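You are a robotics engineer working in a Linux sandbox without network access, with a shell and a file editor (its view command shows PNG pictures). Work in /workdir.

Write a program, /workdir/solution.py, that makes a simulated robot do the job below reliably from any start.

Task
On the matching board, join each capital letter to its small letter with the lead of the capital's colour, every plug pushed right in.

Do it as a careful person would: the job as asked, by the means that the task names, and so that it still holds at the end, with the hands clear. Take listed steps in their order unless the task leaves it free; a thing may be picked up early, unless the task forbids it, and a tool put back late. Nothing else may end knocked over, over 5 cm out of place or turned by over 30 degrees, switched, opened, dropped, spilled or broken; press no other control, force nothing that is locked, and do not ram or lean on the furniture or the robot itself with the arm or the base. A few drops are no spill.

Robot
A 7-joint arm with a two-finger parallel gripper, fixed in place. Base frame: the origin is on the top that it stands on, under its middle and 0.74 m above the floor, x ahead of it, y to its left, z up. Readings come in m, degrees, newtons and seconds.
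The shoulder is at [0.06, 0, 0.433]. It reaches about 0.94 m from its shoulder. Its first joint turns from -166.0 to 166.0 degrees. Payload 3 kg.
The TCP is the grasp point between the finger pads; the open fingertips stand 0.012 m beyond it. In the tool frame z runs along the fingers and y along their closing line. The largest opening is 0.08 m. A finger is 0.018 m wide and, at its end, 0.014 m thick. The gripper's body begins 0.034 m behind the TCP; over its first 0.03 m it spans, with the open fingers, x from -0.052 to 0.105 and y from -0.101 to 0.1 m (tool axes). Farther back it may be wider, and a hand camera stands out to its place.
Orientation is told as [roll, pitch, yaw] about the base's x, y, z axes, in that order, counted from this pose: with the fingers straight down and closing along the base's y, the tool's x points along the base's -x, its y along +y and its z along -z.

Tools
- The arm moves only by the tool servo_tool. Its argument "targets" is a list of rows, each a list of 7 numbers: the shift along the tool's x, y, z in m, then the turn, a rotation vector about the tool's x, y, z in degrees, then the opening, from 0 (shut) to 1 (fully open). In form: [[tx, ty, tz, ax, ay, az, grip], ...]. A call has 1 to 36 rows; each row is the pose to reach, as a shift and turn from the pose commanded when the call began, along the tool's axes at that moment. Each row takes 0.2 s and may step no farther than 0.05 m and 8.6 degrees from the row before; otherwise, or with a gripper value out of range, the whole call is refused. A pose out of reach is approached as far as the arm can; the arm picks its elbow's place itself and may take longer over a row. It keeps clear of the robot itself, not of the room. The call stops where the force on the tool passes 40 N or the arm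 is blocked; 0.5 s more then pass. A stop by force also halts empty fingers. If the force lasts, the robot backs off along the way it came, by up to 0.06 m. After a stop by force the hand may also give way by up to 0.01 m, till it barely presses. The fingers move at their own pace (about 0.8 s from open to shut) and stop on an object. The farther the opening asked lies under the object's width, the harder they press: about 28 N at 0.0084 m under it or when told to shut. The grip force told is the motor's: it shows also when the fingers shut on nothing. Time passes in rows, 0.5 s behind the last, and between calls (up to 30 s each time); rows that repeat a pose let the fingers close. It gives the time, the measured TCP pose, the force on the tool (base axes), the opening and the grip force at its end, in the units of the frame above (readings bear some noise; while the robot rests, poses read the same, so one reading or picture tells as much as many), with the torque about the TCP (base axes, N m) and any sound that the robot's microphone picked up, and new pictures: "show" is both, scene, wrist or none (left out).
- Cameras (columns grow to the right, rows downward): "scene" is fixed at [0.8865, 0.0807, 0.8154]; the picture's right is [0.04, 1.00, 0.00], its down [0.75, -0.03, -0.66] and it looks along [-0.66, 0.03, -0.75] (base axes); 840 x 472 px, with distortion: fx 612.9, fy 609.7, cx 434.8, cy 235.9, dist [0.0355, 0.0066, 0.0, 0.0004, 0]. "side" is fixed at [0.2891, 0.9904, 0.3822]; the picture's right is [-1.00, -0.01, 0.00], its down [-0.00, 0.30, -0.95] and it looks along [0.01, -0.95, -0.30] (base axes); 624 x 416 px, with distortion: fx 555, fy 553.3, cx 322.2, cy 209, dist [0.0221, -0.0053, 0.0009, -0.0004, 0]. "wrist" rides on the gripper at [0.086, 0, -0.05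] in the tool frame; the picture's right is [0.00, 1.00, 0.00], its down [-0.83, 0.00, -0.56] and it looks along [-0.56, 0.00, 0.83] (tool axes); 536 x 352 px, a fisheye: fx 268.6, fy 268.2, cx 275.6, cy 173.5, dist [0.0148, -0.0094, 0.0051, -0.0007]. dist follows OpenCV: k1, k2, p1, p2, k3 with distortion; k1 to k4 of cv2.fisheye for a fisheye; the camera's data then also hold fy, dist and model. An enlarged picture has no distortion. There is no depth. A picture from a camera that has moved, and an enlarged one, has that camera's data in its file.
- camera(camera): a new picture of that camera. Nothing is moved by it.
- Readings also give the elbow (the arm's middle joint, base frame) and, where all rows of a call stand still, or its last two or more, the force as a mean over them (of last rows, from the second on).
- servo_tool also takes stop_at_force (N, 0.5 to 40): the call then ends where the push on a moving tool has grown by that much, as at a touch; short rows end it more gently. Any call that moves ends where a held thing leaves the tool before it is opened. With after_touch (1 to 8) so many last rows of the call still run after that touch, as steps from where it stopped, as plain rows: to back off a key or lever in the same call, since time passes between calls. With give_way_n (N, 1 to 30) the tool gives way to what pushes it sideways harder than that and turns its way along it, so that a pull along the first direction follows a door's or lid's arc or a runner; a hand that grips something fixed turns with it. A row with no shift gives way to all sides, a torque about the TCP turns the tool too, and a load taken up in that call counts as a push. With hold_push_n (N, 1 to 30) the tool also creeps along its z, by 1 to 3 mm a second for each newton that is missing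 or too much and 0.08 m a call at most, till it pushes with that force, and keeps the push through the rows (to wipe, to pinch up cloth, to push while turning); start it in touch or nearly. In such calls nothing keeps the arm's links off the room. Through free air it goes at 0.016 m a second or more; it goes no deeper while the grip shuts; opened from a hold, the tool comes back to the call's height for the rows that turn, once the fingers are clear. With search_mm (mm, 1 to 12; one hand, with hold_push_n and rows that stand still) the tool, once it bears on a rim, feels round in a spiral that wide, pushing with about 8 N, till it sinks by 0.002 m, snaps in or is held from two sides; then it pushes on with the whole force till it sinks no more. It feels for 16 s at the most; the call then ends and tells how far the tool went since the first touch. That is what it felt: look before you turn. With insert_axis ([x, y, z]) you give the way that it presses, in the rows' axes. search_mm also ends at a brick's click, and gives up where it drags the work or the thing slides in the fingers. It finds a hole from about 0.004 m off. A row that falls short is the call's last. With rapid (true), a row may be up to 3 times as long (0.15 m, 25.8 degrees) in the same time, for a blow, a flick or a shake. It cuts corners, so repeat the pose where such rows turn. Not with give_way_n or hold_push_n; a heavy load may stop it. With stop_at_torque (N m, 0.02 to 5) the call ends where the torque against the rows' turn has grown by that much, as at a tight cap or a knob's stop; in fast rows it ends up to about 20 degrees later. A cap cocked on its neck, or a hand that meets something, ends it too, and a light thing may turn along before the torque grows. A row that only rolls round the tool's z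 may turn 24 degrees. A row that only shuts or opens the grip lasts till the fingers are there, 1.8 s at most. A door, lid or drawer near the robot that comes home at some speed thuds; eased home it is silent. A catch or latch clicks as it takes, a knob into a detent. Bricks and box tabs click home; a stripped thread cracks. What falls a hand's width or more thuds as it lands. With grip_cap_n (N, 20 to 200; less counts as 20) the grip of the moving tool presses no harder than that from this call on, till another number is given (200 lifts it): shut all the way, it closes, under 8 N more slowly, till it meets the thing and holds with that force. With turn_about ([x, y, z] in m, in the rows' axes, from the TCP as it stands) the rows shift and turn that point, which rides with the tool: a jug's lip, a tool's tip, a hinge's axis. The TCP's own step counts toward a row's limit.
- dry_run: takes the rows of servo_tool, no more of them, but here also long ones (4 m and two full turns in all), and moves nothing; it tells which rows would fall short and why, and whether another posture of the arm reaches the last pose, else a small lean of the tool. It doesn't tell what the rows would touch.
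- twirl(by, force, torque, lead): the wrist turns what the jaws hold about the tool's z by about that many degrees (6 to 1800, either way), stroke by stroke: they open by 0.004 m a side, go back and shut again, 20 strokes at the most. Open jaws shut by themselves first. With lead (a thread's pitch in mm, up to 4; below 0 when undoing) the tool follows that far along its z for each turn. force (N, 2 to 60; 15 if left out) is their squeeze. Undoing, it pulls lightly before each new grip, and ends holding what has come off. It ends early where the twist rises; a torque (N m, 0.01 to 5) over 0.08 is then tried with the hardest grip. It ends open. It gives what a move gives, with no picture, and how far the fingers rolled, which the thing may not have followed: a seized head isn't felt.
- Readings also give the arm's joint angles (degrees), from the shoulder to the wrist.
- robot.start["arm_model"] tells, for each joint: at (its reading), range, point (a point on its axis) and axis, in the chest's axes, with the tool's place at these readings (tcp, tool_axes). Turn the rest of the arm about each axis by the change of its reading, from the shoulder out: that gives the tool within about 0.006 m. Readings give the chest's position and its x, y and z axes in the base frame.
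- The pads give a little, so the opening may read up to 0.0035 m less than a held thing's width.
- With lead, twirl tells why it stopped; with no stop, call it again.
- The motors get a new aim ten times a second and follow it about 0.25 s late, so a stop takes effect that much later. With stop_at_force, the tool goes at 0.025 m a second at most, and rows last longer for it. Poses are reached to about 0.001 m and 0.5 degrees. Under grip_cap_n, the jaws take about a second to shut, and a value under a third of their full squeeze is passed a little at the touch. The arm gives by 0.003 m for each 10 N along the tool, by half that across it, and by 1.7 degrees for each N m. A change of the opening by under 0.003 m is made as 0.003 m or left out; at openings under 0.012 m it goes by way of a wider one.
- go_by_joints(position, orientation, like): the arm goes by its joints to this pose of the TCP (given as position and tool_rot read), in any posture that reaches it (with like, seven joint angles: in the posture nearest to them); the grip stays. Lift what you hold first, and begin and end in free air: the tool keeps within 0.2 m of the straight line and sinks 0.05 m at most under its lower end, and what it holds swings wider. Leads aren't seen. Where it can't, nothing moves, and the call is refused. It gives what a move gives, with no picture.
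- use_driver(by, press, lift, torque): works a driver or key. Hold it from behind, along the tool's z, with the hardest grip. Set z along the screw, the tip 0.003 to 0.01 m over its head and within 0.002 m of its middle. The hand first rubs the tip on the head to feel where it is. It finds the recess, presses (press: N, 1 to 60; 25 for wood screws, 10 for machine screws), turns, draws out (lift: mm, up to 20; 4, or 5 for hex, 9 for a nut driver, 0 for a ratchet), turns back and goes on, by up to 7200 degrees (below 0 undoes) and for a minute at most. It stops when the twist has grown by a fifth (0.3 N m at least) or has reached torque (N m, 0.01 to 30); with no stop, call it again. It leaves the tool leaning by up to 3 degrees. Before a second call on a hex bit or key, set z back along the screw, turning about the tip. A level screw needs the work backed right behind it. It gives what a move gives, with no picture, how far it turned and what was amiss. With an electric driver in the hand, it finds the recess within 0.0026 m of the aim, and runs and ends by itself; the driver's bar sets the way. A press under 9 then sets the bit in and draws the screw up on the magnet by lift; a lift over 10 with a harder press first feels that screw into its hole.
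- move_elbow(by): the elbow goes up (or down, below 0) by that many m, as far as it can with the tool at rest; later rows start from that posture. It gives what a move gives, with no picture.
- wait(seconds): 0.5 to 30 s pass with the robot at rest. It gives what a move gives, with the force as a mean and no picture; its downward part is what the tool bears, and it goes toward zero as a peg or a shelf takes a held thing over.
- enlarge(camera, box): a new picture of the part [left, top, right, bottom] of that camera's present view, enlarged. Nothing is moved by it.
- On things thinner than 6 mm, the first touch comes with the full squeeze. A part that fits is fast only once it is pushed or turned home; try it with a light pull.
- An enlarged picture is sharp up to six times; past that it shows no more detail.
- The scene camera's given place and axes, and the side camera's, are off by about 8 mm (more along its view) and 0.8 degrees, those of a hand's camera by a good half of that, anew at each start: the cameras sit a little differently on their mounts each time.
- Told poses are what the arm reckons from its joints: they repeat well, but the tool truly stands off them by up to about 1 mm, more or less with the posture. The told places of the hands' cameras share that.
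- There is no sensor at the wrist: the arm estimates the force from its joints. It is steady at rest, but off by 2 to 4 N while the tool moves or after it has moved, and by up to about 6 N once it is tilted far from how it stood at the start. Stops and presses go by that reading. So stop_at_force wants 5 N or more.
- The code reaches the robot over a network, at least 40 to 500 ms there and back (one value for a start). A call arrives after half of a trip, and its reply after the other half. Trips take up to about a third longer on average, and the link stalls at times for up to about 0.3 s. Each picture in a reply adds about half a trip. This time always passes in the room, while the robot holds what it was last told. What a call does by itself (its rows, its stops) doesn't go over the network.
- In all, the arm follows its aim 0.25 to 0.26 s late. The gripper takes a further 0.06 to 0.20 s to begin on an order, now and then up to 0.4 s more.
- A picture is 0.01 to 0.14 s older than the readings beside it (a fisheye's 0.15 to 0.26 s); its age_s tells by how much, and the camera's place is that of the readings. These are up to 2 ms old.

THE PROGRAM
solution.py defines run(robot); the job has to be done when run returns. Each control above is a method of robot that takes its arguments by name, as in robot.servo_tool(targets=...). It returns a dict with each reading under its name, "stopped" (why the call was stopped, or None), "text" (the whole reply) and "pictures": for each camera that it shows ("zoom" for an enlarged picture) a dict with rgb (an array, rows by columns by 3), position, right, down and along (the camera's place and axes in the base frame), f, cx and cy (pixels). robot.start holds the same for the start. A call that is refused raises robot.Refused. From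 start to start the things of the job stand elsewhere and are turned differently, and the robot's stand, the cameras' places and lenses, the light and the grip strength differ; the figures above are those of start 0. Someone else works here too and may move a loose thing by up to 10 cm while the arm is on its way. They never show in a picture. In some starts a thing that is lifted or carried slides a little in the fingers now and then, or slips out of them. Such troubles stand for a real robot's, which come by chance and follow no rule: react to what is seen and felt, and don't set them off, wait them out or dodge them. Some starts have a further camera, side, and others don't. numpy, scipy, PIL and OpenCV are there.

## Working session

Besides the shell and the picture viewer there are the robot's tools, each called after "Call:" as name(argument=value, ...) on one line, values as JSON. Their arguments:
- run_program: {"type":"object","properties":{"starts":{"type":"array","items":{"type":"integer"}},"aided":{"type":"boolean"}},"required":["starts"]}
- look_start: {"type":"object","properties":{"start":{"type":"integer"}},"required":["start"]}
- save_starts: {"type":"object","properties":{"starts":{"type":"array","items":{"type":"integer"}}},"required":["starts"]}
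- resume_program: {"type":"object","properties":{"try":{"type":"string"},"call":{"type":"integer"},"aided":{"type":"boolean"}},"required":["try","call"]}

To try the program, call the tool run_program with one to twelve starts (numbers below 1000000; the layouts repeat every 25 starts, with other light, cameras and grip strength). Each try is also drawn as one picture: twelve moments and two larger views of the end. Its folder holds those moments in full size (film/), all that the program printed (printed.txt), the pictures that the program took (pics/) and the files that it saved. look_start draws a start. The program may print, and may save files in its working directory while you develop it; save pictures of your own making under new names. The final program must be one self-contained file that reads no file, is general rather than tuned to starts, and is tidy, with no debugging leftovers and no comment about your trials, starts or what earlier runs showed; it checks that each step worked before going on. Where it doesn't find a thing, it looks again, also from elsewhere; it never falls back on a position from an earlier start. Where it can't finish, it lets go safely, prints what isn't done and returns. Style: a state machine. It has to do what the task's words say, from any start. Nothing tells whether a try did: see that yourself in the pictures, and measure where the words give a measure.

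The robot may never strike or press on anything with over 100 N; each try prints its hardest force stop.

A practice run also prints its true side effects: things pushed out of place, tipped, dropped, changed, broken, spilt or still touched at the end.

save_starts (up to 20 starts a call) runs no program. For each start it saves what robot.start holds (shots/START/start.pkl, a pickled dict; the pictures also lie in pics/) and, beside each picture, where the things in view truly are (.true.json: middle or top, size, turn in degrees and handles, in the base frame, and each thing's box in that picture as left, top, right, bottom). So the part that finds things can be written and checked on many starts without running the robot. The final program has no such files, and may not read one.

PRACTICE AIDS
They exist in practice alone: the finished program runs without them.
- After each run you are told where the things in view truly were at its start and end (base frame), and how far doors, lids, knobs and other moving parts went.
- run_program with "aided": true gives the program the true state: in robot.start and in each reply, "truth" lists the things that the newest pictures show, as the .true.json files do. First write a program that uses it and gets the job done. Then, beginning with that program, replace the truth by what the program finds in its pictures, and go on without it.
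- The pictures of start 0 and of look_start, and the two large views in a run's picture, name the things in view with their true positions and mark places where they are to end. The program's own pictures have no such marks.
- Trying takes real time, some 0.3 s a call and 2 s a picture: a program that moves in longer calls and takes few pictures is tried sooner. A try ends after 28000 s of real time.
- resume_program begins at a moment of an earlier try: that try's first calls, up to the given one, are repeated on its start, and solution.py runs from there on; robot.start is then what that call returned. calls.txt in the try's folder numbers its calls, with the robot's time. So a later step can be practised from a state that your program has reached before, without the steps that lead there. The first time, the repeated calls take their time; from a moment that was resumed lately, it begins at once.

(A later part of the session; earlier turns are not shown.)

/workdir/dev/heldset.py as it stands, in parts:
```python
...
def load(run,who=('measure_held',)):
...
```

```bash
cd /workdir && cat dev/parts/80_job.py dev/debug.py dev/lim.py
```

```text
# ----------------------------------------------------------------------------- the job

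class Job:
    """The state machine.  Each state is a method that returns the next one, or None at the end.

    survey -> study -> choose -> seek -> grasp -> carry -> align -> push -> release -> choose ...
    A lead that can't be taken the right way goes from grasp to relay, and back to seek; so does
    one that has slipped in the fingers.  When no plug is left, inspect looks the work over.
    """

    def __init__(self, robot):
        self.arm = Arm(robot)
        self.room = self.palette = self.clutter = None
        self.capitals, self.smalls = [], []     # the sockets of each lead
        self.lead = self.socket = None          # the plug in work
        self.plugs, self.nearby = [], None      # what seek found
        self.held, self.by_cord = None, False   # the plug in the tool's axes
        self.turn, self.misses = 0.0, 0
        self.tries = Counter()
        self.failed = []                        # poses of grasps that came to nothing

    def run(self):
        state = self.survey
        while state is not None:
            state = state()

    @property
    def board(self):
        return self.room.board

    @property
    def anchor(self):
        """The socket that the other plug of the lead in work is in, if any."""
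        return next((self.board.socket(k) for k, lead in self.room.seated.items() if lead == self.lead), None)

    def spent(self, what, limit):
        self.tries[what] += 1
        return self.tries[what] > limit

    # ---- looking

    def view(self, picture, lead=None):
        return picture, self.palette.mask(picture, self.lead if lead is None else lead)

    def tile(self, lead):
        return np.array([SOCKETS[self.capitals[lead]][0], TILE_V])

    def empty_sockets(self):
        return [k for k in range(len(SOCKETS)) if k not in self.room.seated]

    def track_board(self, picture):
        """Brings the board's pose up to date from a picture from above.  False if it doesn't show."""
        board = self.board
        if not self.palette.tiles_fit(picture, board, self.capitals):
            board = spot_board(picture)
            if board is None:
                return False
        for reach in (0.016, 0.004):
            sightings = sight_sockets(picture, board, self.empty_sockets(), reach)
            if sightings:
                board = fit_board(sightings, board, reach)
        if not self.palette.tiles_fit(picture, board, self.capitals):
            return False
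        self.room.board = board
        return True

    def look_over(self, aside):
        """Looks at both sides of the board from high up; gives the pictures."""
        middle = np.array([max(self.board.place[0], 0.3) + 0.03, self.board.place[1] * 0.8 + aside, 0.0])
        self.arm.travel(viewpoint(middle, 0.52, bearing(middle) / 2, 34.0))
        pictures = [self.arm.look(square(level(self.board.place) + [0.02, side * 0.19, 0.0], 0.35)) for side in (-1, 1)]
        if not any(self.track_board(picture) for picture in pictures):
            self.track_board(self.arm.look(square(level(self.board.place), 0.3)))
        self.clutter = Clutter(pictures, self.palette, self.board, Grid(*self.room.table, 0.0015))
        return pictures

    def look_closely(self, target, across):
        """Finds the plugs and cords round a place from two sides."""
        pictures = []
        for side in (-1, 1):
            self.arm.travel(lifted(viewpoint(level(target) + side * 0.055 * across, 0.28, bearing(target), 34.0)))
            pictures.append(self.arm.look(square(level(target), 0.14)))
        self.nearby = Clutter(pictures, self.palette, self.board, Grid(target - 0.18, target + 0.18, 0.001))
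        for lead in range(len(self.capitals)):
            views = [self.view(picture, lead) for picture in pictures]
            self.nearby.plugs += [plug for plug in locate_plugs(views, lead, self.board, self.tile(lead))
                                  if not self.room.stands(plug)]
        self.plugs = [plug for plug in self.nearby.plugs if plug.lead == self.lead]

    def measure_held(self):
        """Measures how the plug sits in the fingers.  False if no plug is seen there."""
        guess = self.held.carried_by(self.arm.pose)
        side = self.arm.pose.axes[:, 1]
        picture = self.arm.look([guess.at(back) + side * off for back in (-0.007, 0.039) for off in (-0.01, 0.01)])
        plug = find_held(self.held.carried_by(self.arm.pose), self.arm.pose, self.view(picture))
        if plug is not None:
            self.held = plug.seen_from(self.arm.pose)
        return plug is not None

    # ---- states

    def survey(self):
        """Finds the table and, roughly, the board."""
        if self.spent('survey', 6):
            return self.finish
        middle = np.array([0.35, (0.0, 0.2, -0.2)[(self.tries['survey'] - 1) % 3], 0.0])
        self.arm.opening = WIDEST
        self.arm.travel(viewpoint(middle, 0.55, bearing(middle), 34.0))
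        picture = self.arm.look(square(middle, 0.75))
        board = spot_board(picture)
        if board is None:
            return self.survey
        self.room = Room(board, table_outline(picture))
        return self.study

    def study(self):
        """Calibrates the hand camera on the sockets, and reads the letters and their colours."""
        board, pictures, sightings = self.board, [], []
        for turn, lean, distance in ((-20, 34, 0.27), (80, 20, 0.27), (160, -10, 0.27), (160, -30, 0.22)):
            if self.arm.travel(viewpoint(board.place, distance, bearing(board.place) + turn, lean)):
                pictures.append(self.arm.look(board.at(square(np.zeros(3), np.append(BOARD_HALF + 0.02, 0.0)))))
                seen = sight_sockets(pictures[-1], board, range(len(SOCKETS)), 0.016)
                if len(seen) < 3:
                    return self.survey
                board = fit_board(seen, board, 0.03) if not sightings else board
                sightings += seen
        if len(pictures) < 3:
            return self.survey
        mount, board = calibrate(sightings, board)
        sightings = [s for picture in pictures for s in sight_sockets(picture, board, range(len(SOCKETS)), 0.003)]
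        if len(sightings) < 6 * len(pictures):
            return self.survey
        self.arm.mount, self.room.board = calibrate(sightings, board)
        self.capitals = read_row(pictures, self.board, [0, 1, 2, 3], LETTERS)
        self.smalls = read_row(pictures, self.board, [4, 5, 6, 7], LETTERS.lower())
        self.palette = Palette(pictures, self.board, self.capitals)
        return self.choose

    def choose(self):
        """Takes the next plug in work: the capitals from the ends inward, then their leads the other way round."""
        leads = [self.capitals.index(index) for index in (3, 2, 0, 1)]
        order = [(lead, self.capitals[lead]) for lead in leads] + [(leads[k], self.smalls[leads[k]]) for k in (3, 1, 2, 0)]
        for self.lead, self.socket in order:
            waits = self.socket in self.smalls and self.capitals[self.lead] not in self.room.seated
            if self.socket not in self.room.seated and not waits and self.tries['seek', self.socket] <= MOST_TRIES:
                return self.seek
        return self.inspect

    def seek(self):
        """Finds the lead's loose plugs, or failing that its cord."""
        if self.spent(('seek', self.socket), MOST_TRIES):
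            return self.choose
        self.arm.opening = WIDEST
        for aside in (0.0, -0.2, 0.2):
            spots = [plug for picture in self.look_over(aside)
                     for plug in spot_plugs(*self.view(picture), self.lead, self.board, self.tile(self.lead))
                     if not self.room.stands(plug, picture.place)]
            places = [(plug.middle, plug.axis) for plug in spots] + self.clutter.cords(self.lead)[::6]
            visited = []
            for place, way in places:
                if len(visited) == 3 or any(np.linalg.norm(place - other) < 0.08 for other in visited):
                    continue
                visited.append(place)
                self.look_closely(place - 0.02 * way, np.cross(UP, way))
                if self.plugs or (not spots and self.nearby.cords(self.lead)):
                    return self.grasp
        return self.seek

    def grasp(self):
        """Takes the lead by the best grasp in reach."""
        arm, best = self.arm, (np.inf, None, None)
        for grasp in grasps(self.room, self.nearby, self.lead, self.plugs)[:60]:
            if grasp.cost > best[0]:
                break
            path, ease = arm.route([lifted(arm.pose, 0.17)], [lifted(grasp.approach[0], 0.17), *grasp.approach])
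            cost = grasp.cost + 2.0 * (1.0 - ease) ** 2 + 3.0 * sum(grasp.pose.near(pose, 0.015, 20.0) for pose in self.failed)
            if path is not None and cost < best[0]:
                best = cost, grasp, path
        _, grasp, path = best
        if grasp is None:
            return self.seek
        self.failed.append(grasp.pose)
        if not arm.take(path) or not arm.follow(grasp.approach[:1], step=0.02, rest=2):
            return self.back_off
        grasp = self.confirm(grasp)
        if grasp is None:
            return self.back_off
        arm.grip(grasp.opening)
        if not self.descend(grasp.approach[1], grasp.pose):
            return self.back_off
        arm.grip(0.0)
        self.by_cord = grasp.by_cord
        if not self.holding():
            return self.let_go
        self.failed.pop()
        self.held = grasp.plug.seen_from(arm.pose)
        self.held.middle[1], self.held.axis = 0.0, unit(self.held.axis * [1, 0, 1])
        arm.feel([arm.pose.shifted(0.025 * UP)], 15.0)
        if not self.by_cord and self.held.axis[0] > 0 and self.measure_held():
            return self.carry
        return self.relay

    def confirm(self, grasp):
        """The grasp corrected by a last look from just above it, or None if the lead is no longer there."""
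        arm, plug, hover = self.arm, grasp.plug, self.arm.pose
        area = square(plug.middle, 0.035)
        views = [self.view(arm.look(area))]
        if grasp.by_cord:
            return grasp if views[0][0].sample(plug.middle + lattice(*[(-0.002, 0, 0.002)] * 2, 0)[None], views[0][1]).max() > 0.5 else None
        side = hover.axes[:, 1] * np.sign(hover.axes[:, 1] @ heading(bearing(hover.place)))
        aside = hover.shifted(0.035 * side)
        if self.room.clearance(aside.at(np.concatenate([BODY, finger_points(WIDEST)]))) > 0.005:
            arm.follow([aside], step=0.02, rest=2)
            views.append(self.view(arm.look(area)))
        seen, met = fit_plug(plug, views, doubt=lambda p: [(p.middle[2] - plug.middle[2]) / 0.002, (p.dip - plug.dip) / 4])
        if met < 0.5 or np.linalg.norm(seen.middle - plug.middle) > 0.006:
            return None
        spin = turned(np.radians(azimuth(seen.axis) - azimuth(plug.axis)) * UP)
        place = level(seen.middle) + spin @ (grasp.pose.place - level(plug.middle))
        grasp = replace(grasp, pose=Frame(place, spin @ grasp.pose.axes), plug=seen)
        arm.follow(grasp.approach[:1], step=0.02, rest=0)
        return grasp

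    def descend(self, above, pose):
        """Lowers the fingers to a pose at or over the table.  False if something else is in the way."""
        arm = self.arm
        if not arm.feel([above, pose.shifted(0.005 * UP)]):
            return False
        arm.settle(pose.shifted(0.005 * UP), 0.0007)
        if not arm.feel([pose.shifted(-0.0025 * UP)], 5.0, 0.0012):
            if arm.pose.place[2] > pose.place[2] + 0.0028:
                return False
            arm.follow([arm.pose.shifted(0.0004 * UP)])
        return True

    def holding(self):
        return (0.0008 < self.arm.gap < 0.0085) if self.by_cord else (0.009 < self.arm.gap < 0.0135)

    def draw_out(self):
        """Draws a lead that runs under the board out from there, low and slowly."""
        grid, arm = self.clutter.grid, self.arm
        points = grid.points(0.0)[self.clutter.leads[self.lead]]
        points = points[self.board.gap(points) < 0.012]
        if self.anchor is not None or not len(points):
            return
        away = azimuth(arm.pose.place - points.mean(0))
        hand = np.concatenate([BODY, finger_points(0.012)])
        for turn in (0, 15, -15, 30, -30, 45, -45):
            path = [arm.pose.shifted(part * (0.24 * heading(away + turn) + 0.04 * UP)) for part in (0.2, 0.4, 0.7, 1.0)]
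            if min(self.room.clearance(pose.at(hand)) for pose in path) > 0.003 and arm.ease(path) > 0.2:
                arm.feel(path, 18.0)
                return

    def within_tether(self, path):
        anchor = self.anchor
        return anchor is None or all(np.linalg.norm(pose.place - anchor - 0.04 * UP) < TETHER + 0.015 for pose in path)

    def way_to_socket(self, turn):
        """How to bring the held plug over its socket: the way round to above it, the way down, and their ease."""
        arm, anchor = self.arm, self.anchor
        hover, home = (upright(self.held, self.board, self.socket, turn, height) for height in (HOVER, -PIN))
        if anchor is not None:
            outward = unit(level(hover.axes[:, 0]))
            toward = unit(level(arm.pose.place - anchor))
            before = [lifted(replace(arm.pose, place=level(anchor + 0.17 * toward, 0.2)))]
            after = [lifted(replace(hover, place=level((anchor + hover.place) / 2 + 0.06 * outward, 0.27))),
                     hover.shifted(0.06 * outward + 0.04 * UP), hover.shifted(0.04 * outward)]
        else:
            before, after = [lifted(arm.pose, 0.2), lifted(arm.pose, HANG_HEIGHT)], []
            way = trail_way(self.room, self.clutter, self.lead, self.socket)
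            for distance, height in ((0.3, HANG_HEIGHT), (0.29, 0.3), (0.18, 0.245), (0.08, 0.19)):
                place = level(hover.place + distance * way, height)
                yaw = wrap(yaw_of(hover) - bearing(place) - 180.0)
                pose = Frame(place, turned(-np.radians(max(yaw - 10.0, 0.0)) * UP) @ hover.axes)
                after.append(lifted(pose.shifted(unit(level(pose.axes[:, 0])) * 0.07 * min(distance / 0.29, 1.0))))
        path, ease = arm.route(before, [*after, hover, home], self.within_tether)
        return path, [*after[1:], hover], ease

    def carry(self):
        """Brings the plug upright over its socket, and lays a loose other end down on the way."""
        turns = insertion_turns(self.room, self.held, self.socket)
        if not turns:
            return self.relay
        self.draw_out()
        best = np.inf, None, None, None
        for cost, turn in turns:
            if cost < best[0]:
                path, down, ease = self.way_to_socket(turn)
                if path is not None and cost + 2.0 * (1.0 - ease) ** 2 < best[0]:
                    best = cost + 2.0 * (1.0 - ease) ** 2, turn, path, down
        _, self.turn, path, down = best
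        if path is None:
            return self.relay
        arrived = self.arm.take(path, step=0.025) and self.holding() and self.arm.follow(down, step=0.025, rest=2)
        if not self.holding():
            return self.let_go
        self.misses = 0
        return self.align if arrived else self.relay

    def over_socket(self, height):
        return upright(self.held, self.board, self.socket, self.turn, height)

    def tip_height(self):
        return self.board.local(self.arm.pose.at(self.held.tip))[2]

    def align(self):
        """Measures socket and plug with the same camera, and sets the pin just over the hole."""
        arm, index = self.arm, self.socket
        high = arm.look(self.board.at(SOCKETS[index] + lattice((-0.085, 0.085), (-0.015, 0.06), 0.0)))
        sightings = sight_sockets(high, self.board, self.empty_sockets(), 0.006)
        if not self.palette.tiles_fit(high, self.board, self.capitals):
            return self.regain_board
        self.room.board = fit_board(sightings, self.board, 0.005)
        if not self.measure_held() or not self.has_room() or not arm.feel([self.over_socket(0.012)]):
            return self.relay
        arm.follow([arm.pose])
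        low = arm.look(square(self.board.socket(index), 0.025))
        self.room.board = fit_board(sightings + sight_sockets(low, self.board, [index], 0.004), self.board, 0.005)
        return self.enter

    def has_room(self):
        return self.turn in [turn for _, turn in insertion_turns(self.room, self.held, self.socket)]

    def regain_board(self):
        """Looks for the board from higher up, with the plug in the hand."""
        arm = self.arm
        if self.spent(('regain', self.socket), 4):
            return self.relay
        pose = lifted(Frame(level(arm.pose.place, 0.24), hand_axes(yaw_of(arm.pose), 0.0)))
        arm.follow([arm.pose.shifted(0.05 * UP), pose], step=0.025, rest=2)
        if not self.track_board(arm.look(square(self.board.place, 0.26))):
            return self.relay
        return self.carry

    def enter(self):
        """Lets the pin down into the hole; where it meets the rim instead, it is tried a little to one side."""
        arm = self.arm
        if not self.measure_held() or self.misses == len(PROBES):
            return self.relay
        aside = self.board.axes @ heading(self.turn - 90.0) * PROBES[self.misses]
        arm.settle(self.over_socket(0.003).shifted(aside), 0.00025)
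        if not arm.feel([self.over_socket(-0.0035).shifted(aside)], 5.0, 0.0008) and self.tip_height() < -0.0007:
            arm.feel([self.over_socket(-0.0055).shifted(aside)], 10.0, 0.0008)
        return self.push if self.tip_height() < -0.0028 else self.withdraw

    def withdraw(self):
        self.misses += 1
        self.arm.follow([self.arm.pose.shifted((0.012 - self.tip_height()) * UP)], step=0.005, rest=2)
        return self.enter

    def push(self):
        """Pushes the plug straight down until it stops."""
        arm = self.arm
        goal = arm.pose.shifted(-(self.tip_height() + PIN + 0.011) * self.board.axes[:, 2])
        if arm.feel([goal], 32.0, 0.002):
            arm.follow([arm.pose.shifted(arm.pose.place - goal.place)])
        return self.release if self.tip_height() < -0.007 else self.withdraw

    def release(self):
        """Opens the fingers and sees whether the plug is home; if it stands proud, takes it afresh to push again."""
        arm = self.arm
        arm.grip(0.026)
        height = self.height_of(self.lead, self.socket)
        if height is not None and height > 0.0008 and not self.spent(('push', self.socket), 4):
            return self.regrip
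        if height is not None and height <= 0.0008:
            self.room.seated[self.socket] = self.lead
        self.held = None
        arm.feel([arm.pose.shifted(-0.045 * arm.pose.axes[:, 2])], 15.0)
        arm.follow([arm.pose.shifted(-0.06 * arm.pose.axes[:, 2])], rest=0)
        return self.choose

    def height_of(self, lead, index):
        picture = self.arm.look(self.board.socket(index) + lattice((-0.012, 0.012), (-0.012, 0.012), (-0.004, 0.048)))
        self.proud = standing_height(lead, self.board, index, self.view(picture, lead))
        return self.proud

    def regrip(self):
        """Takes a plug that stands in its socket squarely between the fingers."""
        axis = self.held.axis
        self.held = Plug(self.lead, GRIP_POINT + (GRIP_BACK - BARREL / 2) * axis, axis)
        self.arm.settle(self.over_socket(self.proud - PIN))
        self.arm.grip(0.0)
        return self.push if self.holding() else self.release

    def relay(self):
        """Lays the lead down where its plug can be taken properly."""
        arm, held = self.arm, self.held
        self.draw_out()
        hand = np.concatenate([BODY, finger_points(0.03)])
        rest = np.clip(np.degrees(np.arctan2(held.axis[2] * np.sign(held.axis[0]), abs(held.axis[0]))), -30.0, PICK_LEAN)
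        for middle, way in berths(self.room, self.clutter, self.lead, arm.pose.place, self.anchor)[:30]:
            yaw = azimuth(way) + (180.0 if held.axis[0] > 0 else 0.0)
            pose = pinch(level(middle - way * (0.05 if self.by_cord else 0.005)), yaw, rest, 0.0)
            behind = pose.shifted(0.04 * UP - 0.05 * way)
            if min(self.room.clearance(p.at(hand)) for p in (pose, behind)) < 0.008:
                continue
            line = np.linspace(arm.pose.place, pose.place, 12)
            height = 0.22 if self.board.gap(line).min() < 0.06 else 0.13
            down = [behind, pose.shifted(0.02 * UP), pose]
            path, ease = arm.route([lifted(arm.pose, height)], [lifted(behind, height), *down], self.within_tether)
            if ease > 0.3:
                if arm.take(path, step=0.025) and arm.feel(down[:2], 12.0):
                    arm.feel([pose], 6.0, 0.003)
                break
        return self.let_go

    def let_go(self):
        self.arm.grip(max(self.arm.gap + 0.012, 0.02))
        self.held = None
        return self.back_off

    def back_off(self):
        """Takes the empty hand up out of the way."""
        self.arm.feel([Grasp(self.arm.pose, 0, 0, None, False).approach[0]], 20.0)
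        return self.seek

    def inspect(self):
        return self.finish

    def finish(self):
        """Takes the hand clear and tells what isn't done."""
        self.arm.opening = WIDEST
        self.arm.follow([lifted(self.arm.pose, TRAVEL_HEIGHT + 0.1)])
        if not self.capitals:
            print('Not done: the matching board was not found.')
        for lead, sockets in enumerate(zip(self.capitals, self.smalls)):
            for letter, index in zip((LETTERS[lead], LETTERS[lead].lower()), sockets):
                if index not in self.room.seated:
                    print(f'Not done: no plug is pushed home at {letter}.')


def run(robot):
    Job(robot).run()


# ---- development only
import pickle as _pk, time as _t, traceback as _tb, sys as _sys
np.set_printoptions(precision=4, suppress=True, linewidth=200)
_LOG = []
NAMES = ['pink', 'yellow', 'green', 'blue']
LIMIT = 1200
STOP = lambda job: False
class _Spy:
    def __init__(s, robot):
        s._r = robot; s.n = 0; s.truth = None; s.clock = 0; s.last = None
    def __getattr__(s, name):
        v = getattr(s._r, name)
        if name in ('start', 'Refused'): return v
        def call(**kw):
            s.n += 1
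            r = v(**kw)
            s.clock = r.get('clock', s.clock); s.truth = r.get('truth')
            if name == 'enlarge': s.last = r
            else:
                x = []
                if r['stopped'] and not (_J.now == 'grasp' and kw.get('stop_at_force') == 5.0): x.append('STOP ' + r['stopped'][15:70].replace('the force on the tool changed by', 'dF'))
                if r.get('heard'): x.append('heard %s' % r['heard'])
                if name == 'servo_tool' and 'out of reach' in r['text']: x.append('SHORT ' + r['text'][r['text'].index('out of reach') + 43:].split('\n')[0][:40] + str(r['joint angles']))
                if name == 'go_by_joints': x.append('JUMP')
                if x: print('     #%d' % s.n, *x, r['position'], 'F', r['wrist_force'])
            return r
        return call
def _wrap(cls, name, after):
    f = getattr(cls, name)
    def g(self, *a, **k):
        r = f(self, *a, **k); after(self, r, *a, **k); return r
    setattr(cls, name, g)
def _pl(p): return '(%s %s az%.0f dip%.0f)' % (NAMES[p.lead][0], p.middle.round(3), azimuth(p.axis), p.dip)
def _ang(h): return np.degrees(np.arctan2(h.axis[2], h.axis[0]))
def _true(j, point):
    T = [t for t in j.arm.robot.truth or [] if t['name'] == NAMES[j.lead] + ' plug']
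    return min(T, key=lambda t: np.linalg.norm(point - t['centre'])) if T else None
def _look(arm, pic, pts):
    who = _sys._getframe(2).f_code.co_name
    _LOG.append(dict(n=arm.robot.n, who=who, pic={k: v for k, v in arm.robot.last['pictures']['zoom'].items() if k != 'rgb'}, truth=arm.robot.last.get('truth'),
                     state=_J.now, lead=_J.lead, socket=_J.socket, held=_J.held and (_J.held.middle.copy(), _J.held.axis.copy()), mount=arm.mount.copy(),
                     board=_J.room and (_J.board.place, _J.board.axes), seated=_J.room and dict(_J.room.seated), reading=arm.reply['position'], angles=arm.angles))
_wrap(Arm, 'look', _look)
_wrap(Job, 'look_closely', lambda j, r, *a: print('     near', *map(_pl, j.plugs), '+%d' % (len(j.nearby.plugs) - len(j.plugs))))
def _conf(j, r, g):
    print('     grasp cost %.1f yaw %.0f lean %.0f open %.3f%s' % (g.cost, yaw_of(g.pose), np.degrees(np.arcsin(g.pose.axes[2, 0])), g.opening, ' CORD' * g.by_cord), '->', r and _pl(r.plug), np.round(np.degrees(j.arm.angles)).astype(int))
_wrap(Job, 'confirm', _conf)
def _desc(j, r, a, p):
    if not r or abs(j.arm.pose.place[2] - p.place[2]) > 0.0015: print('     descend', r, 'dz %.4f' % (j.arm.pose.place[2] - p.place[2]))
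_wrap(Job, 'descend', _desc)
def _held(j, r):
    p = j.held.carried_by(j.arm.pose); t = _true(j, p.middle)
    print('     held %s a%.1f grip%s tilt %.1f true %s gap %s' % (r, _ang(j.held), np.round(j.held.at(GRIP_BACK) * 1000, 1), 90 - p.dip, t and t['tilt'], j.arm.gap))
_wrap(Job, 'measure_held', _held)
_wrap(Job, 'height_of', lambda j, r, *a: print('     stands', r if r is None else round(r * 1000, 2), (_true(j, j.board.socket(j.socket)) or {}).get('centre')))
def _run(self):
    global _J
    _J = self; state = self.survey; t0 = _t.time()
    if globals().get('RESUME'): state = RESUME(self)
    while state is not None:
        self.now = state.__name__
        if self.now != 'choose': print('#%d t%.0f %s' % (self.arm.robot.n, self.arm.robot.clock, self.now), '' if self.lead is None or self.now != 'seek' else '%s>%s' % (NAMES[self.lead], 'ABCDcadb'[self.socket]))
        _LOG.append(dict(n=self.arm.robot.n, who='state', state=self.now, job=_pk.dumps(_plain({k: v for k, v in self.__dict__.items() if k not in ('arm', 'clutter', 'nearby')})), arm=(self.arm.mount, self.arm.bias, self.arm.opening),
                         angles=self.arm.angles, pose=(self.arm.pose.place, self.arm.pose.axes), clutter=_cl(self.clutter), nearby=_cl(self.nearby)))
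        try: state = state()
        except Exception:
            print(_tb.format_exc()); break
        if self.now == 'study' and self.palette: print('     board', self.board.place, '%.1f' % azimuth(self.board.axes[:, 0]), 'table', self.room.table.ravel())
        if self.now == 'carry' and state == self.align: print('     turn', self.turn, np.round(np.degrees(self.arm.angles)).astype(int))
        if self.now in ('enter', 'push') and self.held: print('     tip', np.round(1000 * (self.board.local(self.arm.pose.at(self.held.tip)) - SOCKETS[self.socket]), 1))
        if self.arm.robot.clock > LIMIT or STOP(self): print('LIMIT'); break
    print('real %.0f' % (_t.time() - t0), 'seated', self.room and sorted(self.room.seated), {k: v for k, v in self.tries.items() if v > 1})
    _LOG.append(dict(n=self.arm.robot.n, who='end', truth=self.arm.robot.truth))
    _pk.dump(_LOG, open('log.pkl', 'wb'))
    print('\n' * 0, end='')
def _cl(c): return c and dict(grid=(c.grid.low, c.grid.step, c.grid.x.shape), leads=[np.packbits(m) for m in c.leads], plugs=_plain(c.plugs))
def _plain(o):
    if isinstance(o, (Frame, Plug, Room, Palette)): return ('obj', type(o).__name__, _plain(o.__dict__))
    if isinstance(o, Counter): return o
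    if isinstance(o, dict): return {k: _plain(v) for k, v in o.items()}
    if isinstance(o, list): return [_plain(v) for v in o]
    return o
Job.run = _run
def run(robot):
    Job(_Spy(robot)).run()
LIMIT=650
```

```bash
cd /workdir && ls runs | tail -8 && for s in 0 1 6; do echo == $s; head -60 runs/018_start$s/printed.txt | cut -c1-220; done; cat dev/heldset.py; cat dev/lib.py; ls dev
```

```text
013_start0
014_start0
015_start0
016_start0
017_start0
018_start0
018_start1
018_start6
== 0
#0 t0 survey 
#2 t3 study 
     board [0.3335 0.1612 0.0406] 98.4 table [-0.2   -0.47   0.575  0.645]
#12 t20 seek blue>D
     near (b [0.43  0.427 0.006] az143 dip-0) (b [0.405 0.394 0.006] az144 dip2) +0
#21 t36 grasp 
     grasp cost 0.1 yaw -37 lean 50 open 0.023 -> (b [0.43  0.427 0.006] az144 dip-2) [ 20  52  17 104  42  54  36]
     held True a45.6 grip[-7.2  0.1  5.6] tilt 94.7 true 96 gap 0.0106
#38 t62 carry 
     turn 0 [  45   25   -7  135   26   64 -172]
#43 t82 align 
     held True a43.8 grip[-6.9  0.1  5.6] tilt 1.7 true 2 gap 0.0106
#48 t87 enter 
     held True a43.3 grip[-6.9  0.1  5.6] tilt 1.0 true 1 gap 0.0106
     #53 STOP 11: dF as much as was ask [0.3042, 0.2577, 0.0745] F [-0.5, -0.2, -2.7]
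     tip [ 0.  -0.4 -3.7]
#54 t95 push 
     #55 heard snap [0.3046, 0.258, 0.0572] F [-1.1, -5.1, 21.1]
     tip [ -0.2  -0.9 -19.6]
#56 t100 release 
     stands None [0.295, 0.256, 0.052]
#60 t106 seek blue>D
     near (b [0.152 0.453 0.005] az111 dip0) +0
#70 t122 grasp 
     grasp cost 0.7 yaw -57 lean 50 open 0.027 -> (b [0.152 0.453 0.007] az111 dip1) [ 41  39  25 136 116  32   0]
     held True a52.6 grip[-8.   0.1  5.5] tilt 87.4 true 90 gap 0.011
#85 t147 carry 
     turn 0 [  63   23  -22  139   32   59 -174]
#94 t184 align 
#95 t184 regain_board 
#97 t187 carry 
     turn 0 [  69   39    3  108   37   58 -142]
#105 t217 align 
#106 t217 regain_board 
#108 t220 relay 
     #110 STOP 4: the held thing left the tool; the commanded pose is  heard thud [0.1692, 0.6477, 0.2546] F [-1.6, -0.5, -1.4]
#116 t247 let_go 
#117 t248 back_off 
#118 t252 seek blue>D
     near (b [0.007 0.305 0.041] az-157 dip-0) (b [-0.009  0.343  0.04 ] az-157 dip1) +4
#128 t266 grasp 
     grasp cost 0.6 yaw 35 lean 50 open 0.027 -> (b [-0.009  0.343  0.04 ] az-157 dip0) [ 94  32  -8 136  48  61   8]
     #137 STOP 9: dF as much as was aske [0.0008, 0.348, 0.0734] F [0.4, -0.4, -2.4]
     descend False dz 0.0335
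#137 t283 back_off 
#138 t287 seek blue>D
     near (b [0.007 0.305 0.04 ] az-157 dip-0) (b [-0.01   0.343  0.038] az-157 dip-0) (b [0.039 0.318 0.039] az23 dip0) (b [0.045 0.329 0.039] az-75 dip-25) +4
#148 t301 grasp 
     grasp cost 4.2 yaw 23 lean 20 open 0.023 -> (b [-0.008  0.344  0.041] az-157 dip0) [100  22   1 151  62  22  18]
     #157 STOP 12: dF as much as was ask [-0.0084, 0.3447, 0.0547] F [0.2, -0.5, -0.9]
     descend False dz 0.0164
#157 t319 back_off 
#158 t322 seek blue>D
     near (b [0.007 0.305 0.04 ] az-157 dip0) (b [-0.009  0.343  0.039] az-157 dip1) (b [0.039 0.318 0.04 ] az23 dip0) +4
#167 t336 grasp 
     grasp cost 1.0 yaw 35 lean 50 open 0.027 -> (b [-0.009  0.343  0.041] az-157 dip2) [ 92  32  -6 136  47  60   8]
     #176 STOP 9: dF as much as was aske [0.0002, 0.3482, 0.0714] F [-0.2, -0.8, -2.7]
     descend False dz 0.0326
#176 t352 back_off 
#177 t356 seek blue>D
== 1
#0 t0 survey 
#2 t2 study 
     board [0.2894 0.1925 0.0404] 88.8 table [-0.2   -0.455  0.56   0.65 ]
#13 t22 seek blue>D
     near (b [0.413 0.381 0.007] az-163 dip-1) (b [0.425 0.343 0.006] az-163 dip1) +0
#23 t40 grasp 
     grasp cost 0.2 yaw 17 lean 50 open 0.023 -> (b [0.425 0.343 0.005] az-163 dip2) [27 57 12 88  5 83 18]
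     held True a50.1 grip[-7.7 -0.   5.4] tilt 89.9 true 92 gap 0.0105
#40 t65 carry 
     turn 0 [  41   21    2  141   33   54 -164]
#45 t84 align 
     held True a47.8 grip[-7.3  0.   5.2] tilt 2.3 true 3 gap 0.0108
#50 t89 enter 
     held True a47.2 grip[-7.2 -0.   5.2] tilt 0.5 true 1 gap 0.0108
     tip [ 0.1 -0.3 -2.8]
#54 t95 withdraw 
#55 t97 enter 
     held True a47.2 grip[-7.3 -0.   5.3] tilt 0.2 true 0 gap 0.0108
     #60 STOP 8: dF as much as was aske [0.2743, 0.2927, 0.0766] F [1.0, 1.8, 0.9]
     tip [ 0.3  2.2 -0.3]
#60 t103 withdraw 
#61 t104 enter 
     held True a47.2 grip[-7.4 -0.   5.3] tilt 0.4 true 1 gap 0.0108
     #66 STOP 11: dF as much as was ask [0.278, 0.2927, 0.0751] F [0.7, -1.0, -0.6]
     tip [-0.2 -1.1 -3.6]
#67 t113 push 
     tip [  0.2  -3.  -20.6]
#69 t118 release 
     stands None [0.268, 0.292, 0.057]
#73 t124 seek blue>D
     near (b [0.088 0.473 0.007] az122 dip4) +0
#82 t140 grasp 
     grasp cost 0.5 yaw -58 lean 50 open 0.023 -> (b [0.088 0.473 0.008] az122 dip5) [ 59  37  17 136 130  36   0]
     held True a50.2 grip[-7.3  0.1  5.3] tilt 89.8 true 90 gap 0.0111
#97 t168 carry 
     turn 0 [  72   24  -28  139   44   61 -172]
#106 t204 align 
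#107 t204 regain_board 
#109 t207 relay 
     #119 STOP 10: dF as much as was ask [0.3416, 0.4827, 0.0182] F [0.0, 2.6, 0.3]
#119 t246 let_go 
#120 t248 back_off 
#121 t252 seek blue>D
     near (b [0.274 0.27  0.006] az-176 dip1) +0
#130 t264 grasp 
     grasp cost 0.6 yaw 4 lean 50 open 0.023 -> (b [0.274 0.27  0.009] az-176 dip2) [ 54  32 -14 132  36  68   5]
     descend True dz -0.0016
#145 t287 let_go 
#146 t289 back_off 
#147 t293 seek blue>D
     near (b [0.288 0.269 0.005] az-8 dip2) +0
#157 t305 grasp 
     grasp cost 0.6 yaw -188 lean 50 open 0.023 -> None [ 79  25 -10 149 -97  45  -7]
#164 t317 back_off 
#165 t321 seek blue>D
     near (b [0.274 0.27  0.006] az-176 dip1) (b [0.288 0.269 0.006] az-7 dip1) +0
#176 t337 grasp 
     grasp cost 1.8 yaw 28 lean 50 open 0.032 -> (b [0.274 0.27  0.006] az-176 dip4) [ 62  35 -16 127  23  71  -2]
     descend True dz -0.0024
#191 t360 let_go 
== 6
#0 t0 survey 
#2 t3 study 
     board [ 0.2994 -0.2047  0.0397] 91.7 table [-0.2   -0.655  0.52   0.445]
#12 t20 seek blue>D
     near (b [0.213 0.    0.006] az174 dip1) (b [0.218 0.041 0.006] az173 dip-2) +0
#22 t36 grasp 
     grasp cost 1.1 yaw 5 lean 50 open 0.027 -> (b [0.217 0.041 0.005] az174 dip1) [-22  36  26 147 -19  53  19]
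     held True a48.9 grip[-8.4 -0.1  5.8] tilt 91.2 true 95 gap 0.0109
#40 t62 carry 
     turn 0 [  12   15  -28  156   -7   50 -190]
#46 t82 align 
     held True a50.0 grip[-7.1  0.1  5.3] tilt 0.8 true 5 gap 0.0109
#51 t87 enter 
     held True a43.7 grip[-7.4  0.   5.5] tilt 6.5 true 5 gap 0.0109
     #56 STOP 10: dF as much as was ask [0.2805, -0.1056, 0.0737] F [0.7, -0.3, 4.1]
     tip [-0.4 -0.2 -4.3]
#57 t95 push 
     #58 heard snap [0.2805, -0.1054, 0.0565] F [-3.2, -2.2, 33.3]
     tip [ -0.2  -0.2 -19.1]
#59 t99 release 
     stands None [0.271, -0.106, 0.052]
#63 t105 seek blue>D
     near (b [0.342 0.104 0.006] az53 dip1) +0
#73 t122 grasp 
     grasp cost 0.6 yaw -115 lean 50 open 0.027 -> (b [0.341 0.104 0.006] az53 dip1) [-28  33  22 157 120  42 -17]
     held True a48.4 grip[-7.8 -0.1  5.5] tilt 91.8 true 91 gap 0.0109
#91 t150 carry 
     turn 0 [  14   16  -29  156   -7   50 -192]
#100 t187 align 
#101 t187 regain_board 
#103 t190 relay 
     #112 STOP 4: dF as much as was aske [0.4222, 0.031, 0.0607] F [0.7, 0.4, 3.9]
#112 t220 let_go 
#113 t222 back_off 
#114 t225 seek blue>D
     near (b [0.42  0.055 0.045] az114 dip1) +0
#123 t238 grasp 
     grasp cost 0.6 yaw -66 lean 50 open 0.023 -> (b [0.42  0.055 0.046] az114 dip2) [  2  30  -9 138  54  61  10]
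     held True a47.9 grip[-6.8 -0.2  6.9] tilt 92.1 true 90 gap 0.0105
#138 t261 carry 
     #144 STOP 14: the held thing left the tool; the commanded pose is heard thud, thud [0.3742, 0.1519, 0.4796] F [1.2, -1.3, 1.8]
#144 t284 let_go 
#145 t286 back_off 
#146 t290 seek blue>D
     near (b [ 0.213 -0.077  0.01 ] az-160 dip24) +0
#153 t299 grasp 
#153 t299 seek blue>D
     near (b [ 0.213 -0.077  0.008] az-160 dip23) +0
#162 t311 grasp 
#162 t311 seek blue>D
     near (b [ 0.213 -0.077  0.01 ] az-161 dip23) +0
#171 t322 grasp 
#171 t322 seek blue>D
     near (b [ 0.213 -0.077  0.01 ] az-160 dip23) +0
#180 t333 grasp 
#180 t333 seek blue>D
     near (b [ 0.213 -0.077  0.01 ] az-160 dip23) +0
#189 t344 grasp 
#189 t344 seek blue>D
#189 t344 seek green>C
from lib import *
import glob,os
names=['pink','yellow','green','blue']
def hand_of(pic):
    A=Rotation.from_matrix(np.column_stack([pic['right'],pic['down'],pic['along']])).as_matrix()@EYE.axes.T
    return Frame(np.array(pic['position'])-A@EYE.place,A)
def unplain(o):
    if isinstance(o,tuple) and len(o)==3 and isinstance(o[0],str) and o[0]=='obj':
        x=object.__new__(getattr(sol,o[1])); x.__dict__.update(unplain(o[2])); return x
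    if isinstance(o,Counter): return o
    if isinstance(o,dict): return {k:unplain(v) for k,v in o.items()}
    if isinstance(o,list): return [unplain(v) for v in o]
    return o
def load(run,who=('measure_held',)):
    L=pickle.load(open('/workdir/runs/%s/log.pkl'%run,'rb'))
    fs=sorted(glob.glob('/workdir/runs/%s/pics/*_zoom.png'%run),key=lambda f:int(os.path.basename(f).split('_')[0]))
    fs=iter(fs); out=[]; job=None
    for e in L:
        if e['who']=='state': job=e['job']
        if 'pic' not in e: continue
        f=next(fs)
        if who is None or e['who'] in who:
            e=dict(e,file=f,job=unplain(pickle.loads(job)),hand=hand_of(e['pic']))
            e['picture']=Picture(dict(e['pic'],rgb=cv2.imread(f)[:,:,::-1].copy()),e['mount']); out.append(e)
    return out
def true_plug(e,p):
    T=[t for t in e['truth'] or [] if t['name']==names[e['lead']]+' plug']
    return min(T,key=lambda t:np.linalg.norm(p.at(0.012)-t['centre'])) if T else None
import glob,os
src=''.join(open(f).read() for f in sorted(glob.glob('/workdir/dev/parts/*.py')))
open('/workdir/dev/sol.py','w').write(src)
from sol import *
import sol, pickle, json, time
def loadpic(f,mount=np.zeros(6)):
    c=json.load(open(f+'.json')); c['rgb']=cv2.imread(f+'.png')[:,:,::-1].copy(); return Picture(c,mount)
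np.set_printoptions(precision=4,suppress=True,linewidth=200)
base.py
cal.pkl
debug.py
e1.py
e2.py
e3.py
e4.py
e5.py
e6.py
heldset.py
kin.py
lib.py
lim.py
mk.sh
mont.py
parts
sol.py
t1.py
t10.py
t11.py
t12.py
t13.py
t14.py
t15.py
t16.py
t17.py
t18.py
t19.py
t2.py
t20.py
t21.py
t22.py
t3.py
t4.py
t5.py
t6.py
t7.py
t8.py
t9.py
truth.py
x1.py
x2.py
x3.py
```

View /workdir/start0/pics/000_scene.png

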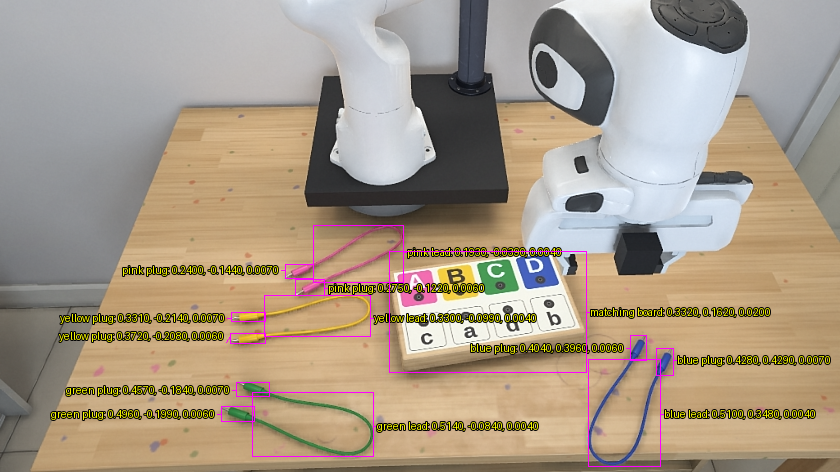

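```bash
cd /workdir && ls runs/018_start1 runs/018_start1/film; ls runs/018_start1/pics | head -40; sed -n 45,75p runs/018_start1/calls.txt | cut -c1-260; cat dev/x2.py dev/x3.py; cat dev/mont.py
```

```text
runs/018_start1:
calls.txt
film
film.png
log.pkl
pics
printed.txt
solution.py

runs/018_start1/film:
00_0s.png
01_24s.png
02_61s.png
03_84s.png
04_106s.png
05_157s.png
06_198s.png
07_286s.png
08_358s.png
09_445s.png
10_617s.png
11_661s.png
000_scene.json
000_scene.png
000_side.json
000_side.png
000_wrist.json
000_wrist.png
002_zoom.json
002_zoom.png
005_zoom.json
005_zoom.png
009_zoom.json
009_zoom.png
013_zoom.json
013_zoom.png
016_zoom.json
016_zoom.png
022_zoom.json
022_zoom.png
023_zoom.json
023_zoom.png
027_zoom.json
027_zoom.png
029_zoom.json
029_zoom.png
035_zoom.json
035_zoom.png
038_zoom.json
038_zoom.png
050_zoom.json
050_zoom.png
060_zoom.json
060_zoom.png
061_zoom.json
061_zoom.png
065_zoom.json
065_zoom.png
066_zoom.json
066_zoom.png
072_zoom.json
072_zoom.png
45 83.9 s servo_tool
46 84.0 s enlarge
47 84.3 s enlarge
48 88.2 s servo_tool
49 89.3 s servo_tool
50 89.4 s enlarge
51 89.8 s enlarge
52 91.3 s servo_tool
53 92.3 s servo_tool
54 95.2 s servo_tool
55 96.8 s servo_tool
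56 97.0 s enlarge
57 98.4 s servo_tool
58 99.5 s servo_tool
59 100.5 s servo_tool
60 102.7 s servo_tool
61 104.4 s servo_tool
62 104.5 s enlarge
63 106.2 s servo_tool
64 107.2 s servo_tool
65 108.3 s servo_tool
66 111.0 s servo_tool
67 113.3 s servo_tool
68 116.7 s servo_tool
69 117.8 s servo_tool
70 119.6 s servo_tool
71 119.8 s enlarge
72 123.2 s servo_tool
73 124.2 s servo_tool
74 128.1 s servo_tool
75 132.4 s servo_tool

def run(robot):
    import time, pickle
    print(list(robot.start)); robot.start.setdefault('pictures',{})['wrist']=None; robot.start.update({k:v for k,v in robot.wait(seconds=0.5).items() if k!='pictures'})
    arm=Arm(robot); arm.opening=0.0
    def show(tag):
        r=arm.reply; T=[t for t in r['truth'] if t['name']=='blue plug']
        t=min(T,key=lambda t:np.linalg.norm(arm.pose.place-t['centre']))
        lean=np.degrees(np.arcsin(arm.pose.axes[2,0]))
        print('%-10s t%.1f lean %.1f tilt %d a=%.1f'%(tag,r['clock'],lean,t['tilt'],90-t['tilt']+lean), np.round(arm.pose.local(t['centre'])*1000,1), r['finger_gap'], r['finger_force'], r['joint angles'])
    def hold(s): arm.note(robot.wait(seconds=s)); show('wait')
    def go(z,yaw,lean,xy=None):
        p=Frame(level(arm.pose.place if xy is None else xy,z),hand_axes(yaw,lean)); arm.follow([p],step=0.025,rest=1); show('z%.2f'%z)
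    show('start'); hold(5)
    y=yaw_of(arm.pose)
    for z in (0.1,0.2,0.3,0.44): go(z,y,50)
    hold(8)
    for l in (25,0): go(0.44,y,l)
    hold(8)
    for k in (1,2,3): go(0.44,y+40*k,0)
    for l in (-20,-35): go(0.44,y+120,l)
    hold(8)
    for z in (0.3,0.2,0.12): go(z,y+120,-35)
    hold(8)
    arm.follow([lifted(arm.pose,0.44)],step=0.045); show('fast up')
    go(0.44,y+120,0); go(0.44,y,0); go(0.44,y,50); go(0.1,y,50)

def run(robot):
    robot.start.setdefault('pictures',{})['wrist']=None; robot.start.update({k:v for k,v in robot.wait(seconds=0.5).items() if k!='pictures'})
    arm=Arm(robot); arm.opening=0.0
    def show(tag):
        r=arm.reply; T=[t for t in r['truth'] if t['name']=='blue plug']
        T.sort(key=lambda t:np.linalg.norm(arm.pose.place-t['centre'])); t=T[0]
        lean=np.degrees(np.arcsin(arm.pose.axes[2,0]))
        print('%-6s t%.1f lean %.1f tilt %d a=%.1f'%(tag,r['clock'],lean,t['tilt'],90-t['tilt']+lean), np.round(arm.pose.local(t['centre'])*1000,1), r['position'], r['tool_rot'], r['joint angles'], T[-1]['centre'])
    show('start')
    hover=Frame(np.array([0.3045,0.257,0.122]),hand_axes(188,-40)); way=heading(136); after=[]
    for distance, height in ((0.3, HANG_HEIGHT), (0.29, 0.3), (0.18, 0.245), (0.08, 0.18)):
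        place = level(hover.place + distance * way, height)
        yaw = wrap(yaw_of(hover) - bearing(place) - 180.0)
        pose = Frame(place, turned(-np.radians(max(yaw - 10.0, 0.0)) * UP) @ hover.axes)
        after.append(lifted(pose.shifted(unit(level(pose.axes[:, 0])) * 0.07 * min(distance / 0.29, 1.0))))
    for p in after+[hover]:
        mid=Frame((arm.pose.place+p.place)/2,Slerp([0,1],Rotation.from_matrix([arm.pose.axes,p.axes]))(0.5).as_matrix())
        for g in (mid,p): arm.follow([g],step=0.025,rest=0); show('go')
    robot.camera(camera='side')
import sys,cv2,numpy as np
# usage: mont.py out cols height files...
out,cols,h=sys.argv[1],int(sys.argv[2]),int(sys.argv[3])
ims=[]
for f in sys.argv[4:]:
    im=cv2.imread(f); s=h/im.shape[0]; im=cv2.resize(im,None,fx=s,fy=s,interpolation=cv2.INTER_AREA if s<1 else cv2.INTER_CUBIC)[:h]
    cv2.putText(im,f.split('/')[-1][:-4],(4,14),0,0.45,(0,0,255),1); ims.append(im)
rows=[np.hstack(ims[i:i+cols]) for i in range(0,len(ims),cols)]
W=max(r.shape[1] for r in rows)
cv2.imwrite(out,np.vstack([np.pad(r,((0,0),(0,W-r.shape[1]),(0,0))) for r in rows]),[1,90])
```

```bash
cd /workdir && grep -l search_mm dev/*.py; grep -n -B3 -A12 search_mm dev/e*.py | head -80; tail -3 runs/017_start0/calls.txt; head -3 runs/017_start0/calls.txt; python3 -c "
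import pickle
s=pickle.load(open('shots/1/start.pkl','rb')); print({k:(v if k not in('pictures','text','truth','arm_model') else '') for k,v in s.items()})"
```

```text
dev/e3.py
dev/e3.py-12-        mv(a.p+[0,0,0.010]); 
dev/e3.py-13-    o=0.004
dev/e3.py-14-    mv(p0+o*back,hold=1); mv(p0+o*back-[0,0,0.002],hold=1)
dev/e3.py:15:    r=robot.servo_tool(targets=[[0,0,0,0,0,0,0]]*6,hold_push_n=25,search_mm=5,insert_axis=[float(v) for v in R.T@-UP]); brief(r); print(tr(),list(r))
99 124.3 s servo_tool
100 125.2 s servo_tool
101 125.3 s camera
1 0.1 s dry_run
2 3.0 s servo_tool
3 3.1 s enlarge
{'stopped': None, 'text': '', 'clock': 0.0, 'position': [0.4853, 0.0506, 0.3263], 'tool_rot': [0.0, 0.0, 0.0], 'wrist_force': [0.0, 0.0, 0.0], 'ft_torque': [0.0, 0.0, 0.0], 'finger_gap': 0.0801, 'finger_force': 0.2, 'joint angles': [5.0, -11.3, 1.8, 148.5, 0.5, 42.8, 6.4], 'elbow': [0.079, 0.0041, 0.7589], 'chest position': [-0.0, -0.0001, 0.4331], 'chest axes': [[1.0, -0.0002, 0.0], [0.0002, 1.0, 0.0], [0.0, 0.0, 1.0]], 'pictures': '', 'arm_model': ''}
```

```bash
cd /workdir && cat dev/e3.py; for d in runs/00[3-9]* runs/01[01]*; do if grep -q search_mm $d/solution.py; then echo $d; cut -c1-400 $d/printed.txt | tail -25; fi; done
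```

```text
def run(robot):
    a=Arm(robot); a.grip=0
    back=hd(8); lat=hd(98); p0=np.array([0.3140,0.1930,0.083]); R=a.R
    def mv(p,**kw):
        a.p,a.R=pose_of(a.r); return a.move(p,R,**kw)
    def tr():
        t=[t for t in robot.camera(camera='wrist')['truth'] if t['name']=='green plug'][0]; return t['centre'],t['tilt']
    for d,o in ((back,0),(back,0.002),(back,-0.002),(lat,0.0025),(back,0.003),(back,-0.003),(back,-0.004)):
        mv(p0+o*d,hold=1); r=mv(p0+o*d,hold=1); q=r['position']
        r=mv(p0+o*d-[0,0,0.012],step=0.0015,stop_at_force=6)
        print(o,d[0]>0.5,q,r['position'],r['wrist_force'],bool(r['stopped']),tr())
        mv(a.p+[0,0,0.010]); 
    o=0.004
    mv(p0+o*back,hold=1); mv(p0+o*back-[0,0,0.002],hold=1)
    r=robot.servo_tool(targets=[[0,0,0,0,0,0,0]]*6,hold_push_n=25,search_mm=5,insert_axis=[float(v) for v in R.T@-UP]); brief(r); print(tr(),list(r))
runs/009_start0
0 True [0.3139, 0.1927, 0.0827] [0.314, 0.1929, 0.0744] [-1.2, 0.0, -0.2] True ([0.305, 0.191, 0.062], 1)
0.002 True [0.3158, 0.1936, 0.0833] [0.3163, 0.1936, 0.078] [-1.2, -2.0, -1.8] True ([0.307, 0.192, 0.066], 1)
-0.002 True [0.312, 0.1928, 0.0835] [0.3129, 0.1929, 0.0719] [1.1, -0.9, 0.3] False ([0.304, 0.191, 0.06], 3)
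0.0025 False [0.3137, 0.1954, 0.083] [0.3137, 0.1952, 0.0776] [-0.1, -0.5, -0.8] True ([0.305, 0.194, 0.066], 5)
0.003 True [0.3174, 0.1937, 0.0827] [0.3167, 0.1932, 0.0779] [-0.4, 0.1, -2.7] True ([0.308, 0.192, 0.066], 5)
-0.003 True [0.3115, 0.192, 0.0826] [0.3109, 0.1922, 0.0742] [-0.5, -0.7, -0.2] True ([0.302, 0.191, 0.062], 6)
-0.004 True [0.3096, 0.1925, 0.0826] [0.3108, 0.1923, 0.0742] [-2.1, -1.5, -2.0] True ([0.302, 0.191, 0.062], 6)
 80.8 [0.3146, 0.1987, 0.0726] [0.9, -40.4, -172.7] F [-8.2, -8.0, 8.7] T [-0.04, 0.18, 0.01] gap 0.011 28.3 [-4.4, 38.5, 29.7, 139.0, -9.3, 46.5, -152.6] STOP None
      ['mean force: [-1.63, -1.14, 5.29]', 'the tool went since the first touch: [-0.0033, 0.0059, -0.005]']
([0.308, 0.198, 0.064], 24) ['stopped', 'text', 'clock', 'position', 'tool_rot', 'wrist_force', 'mean force', 'ft_torque', 'finger_gap', 'finger_force', 'joint angles', 'elbow', "joints allow a turn about the tool's z of", 'the tool went since the first touch', 'chest position', 'chest axes', 'truth', 'pictures']
```

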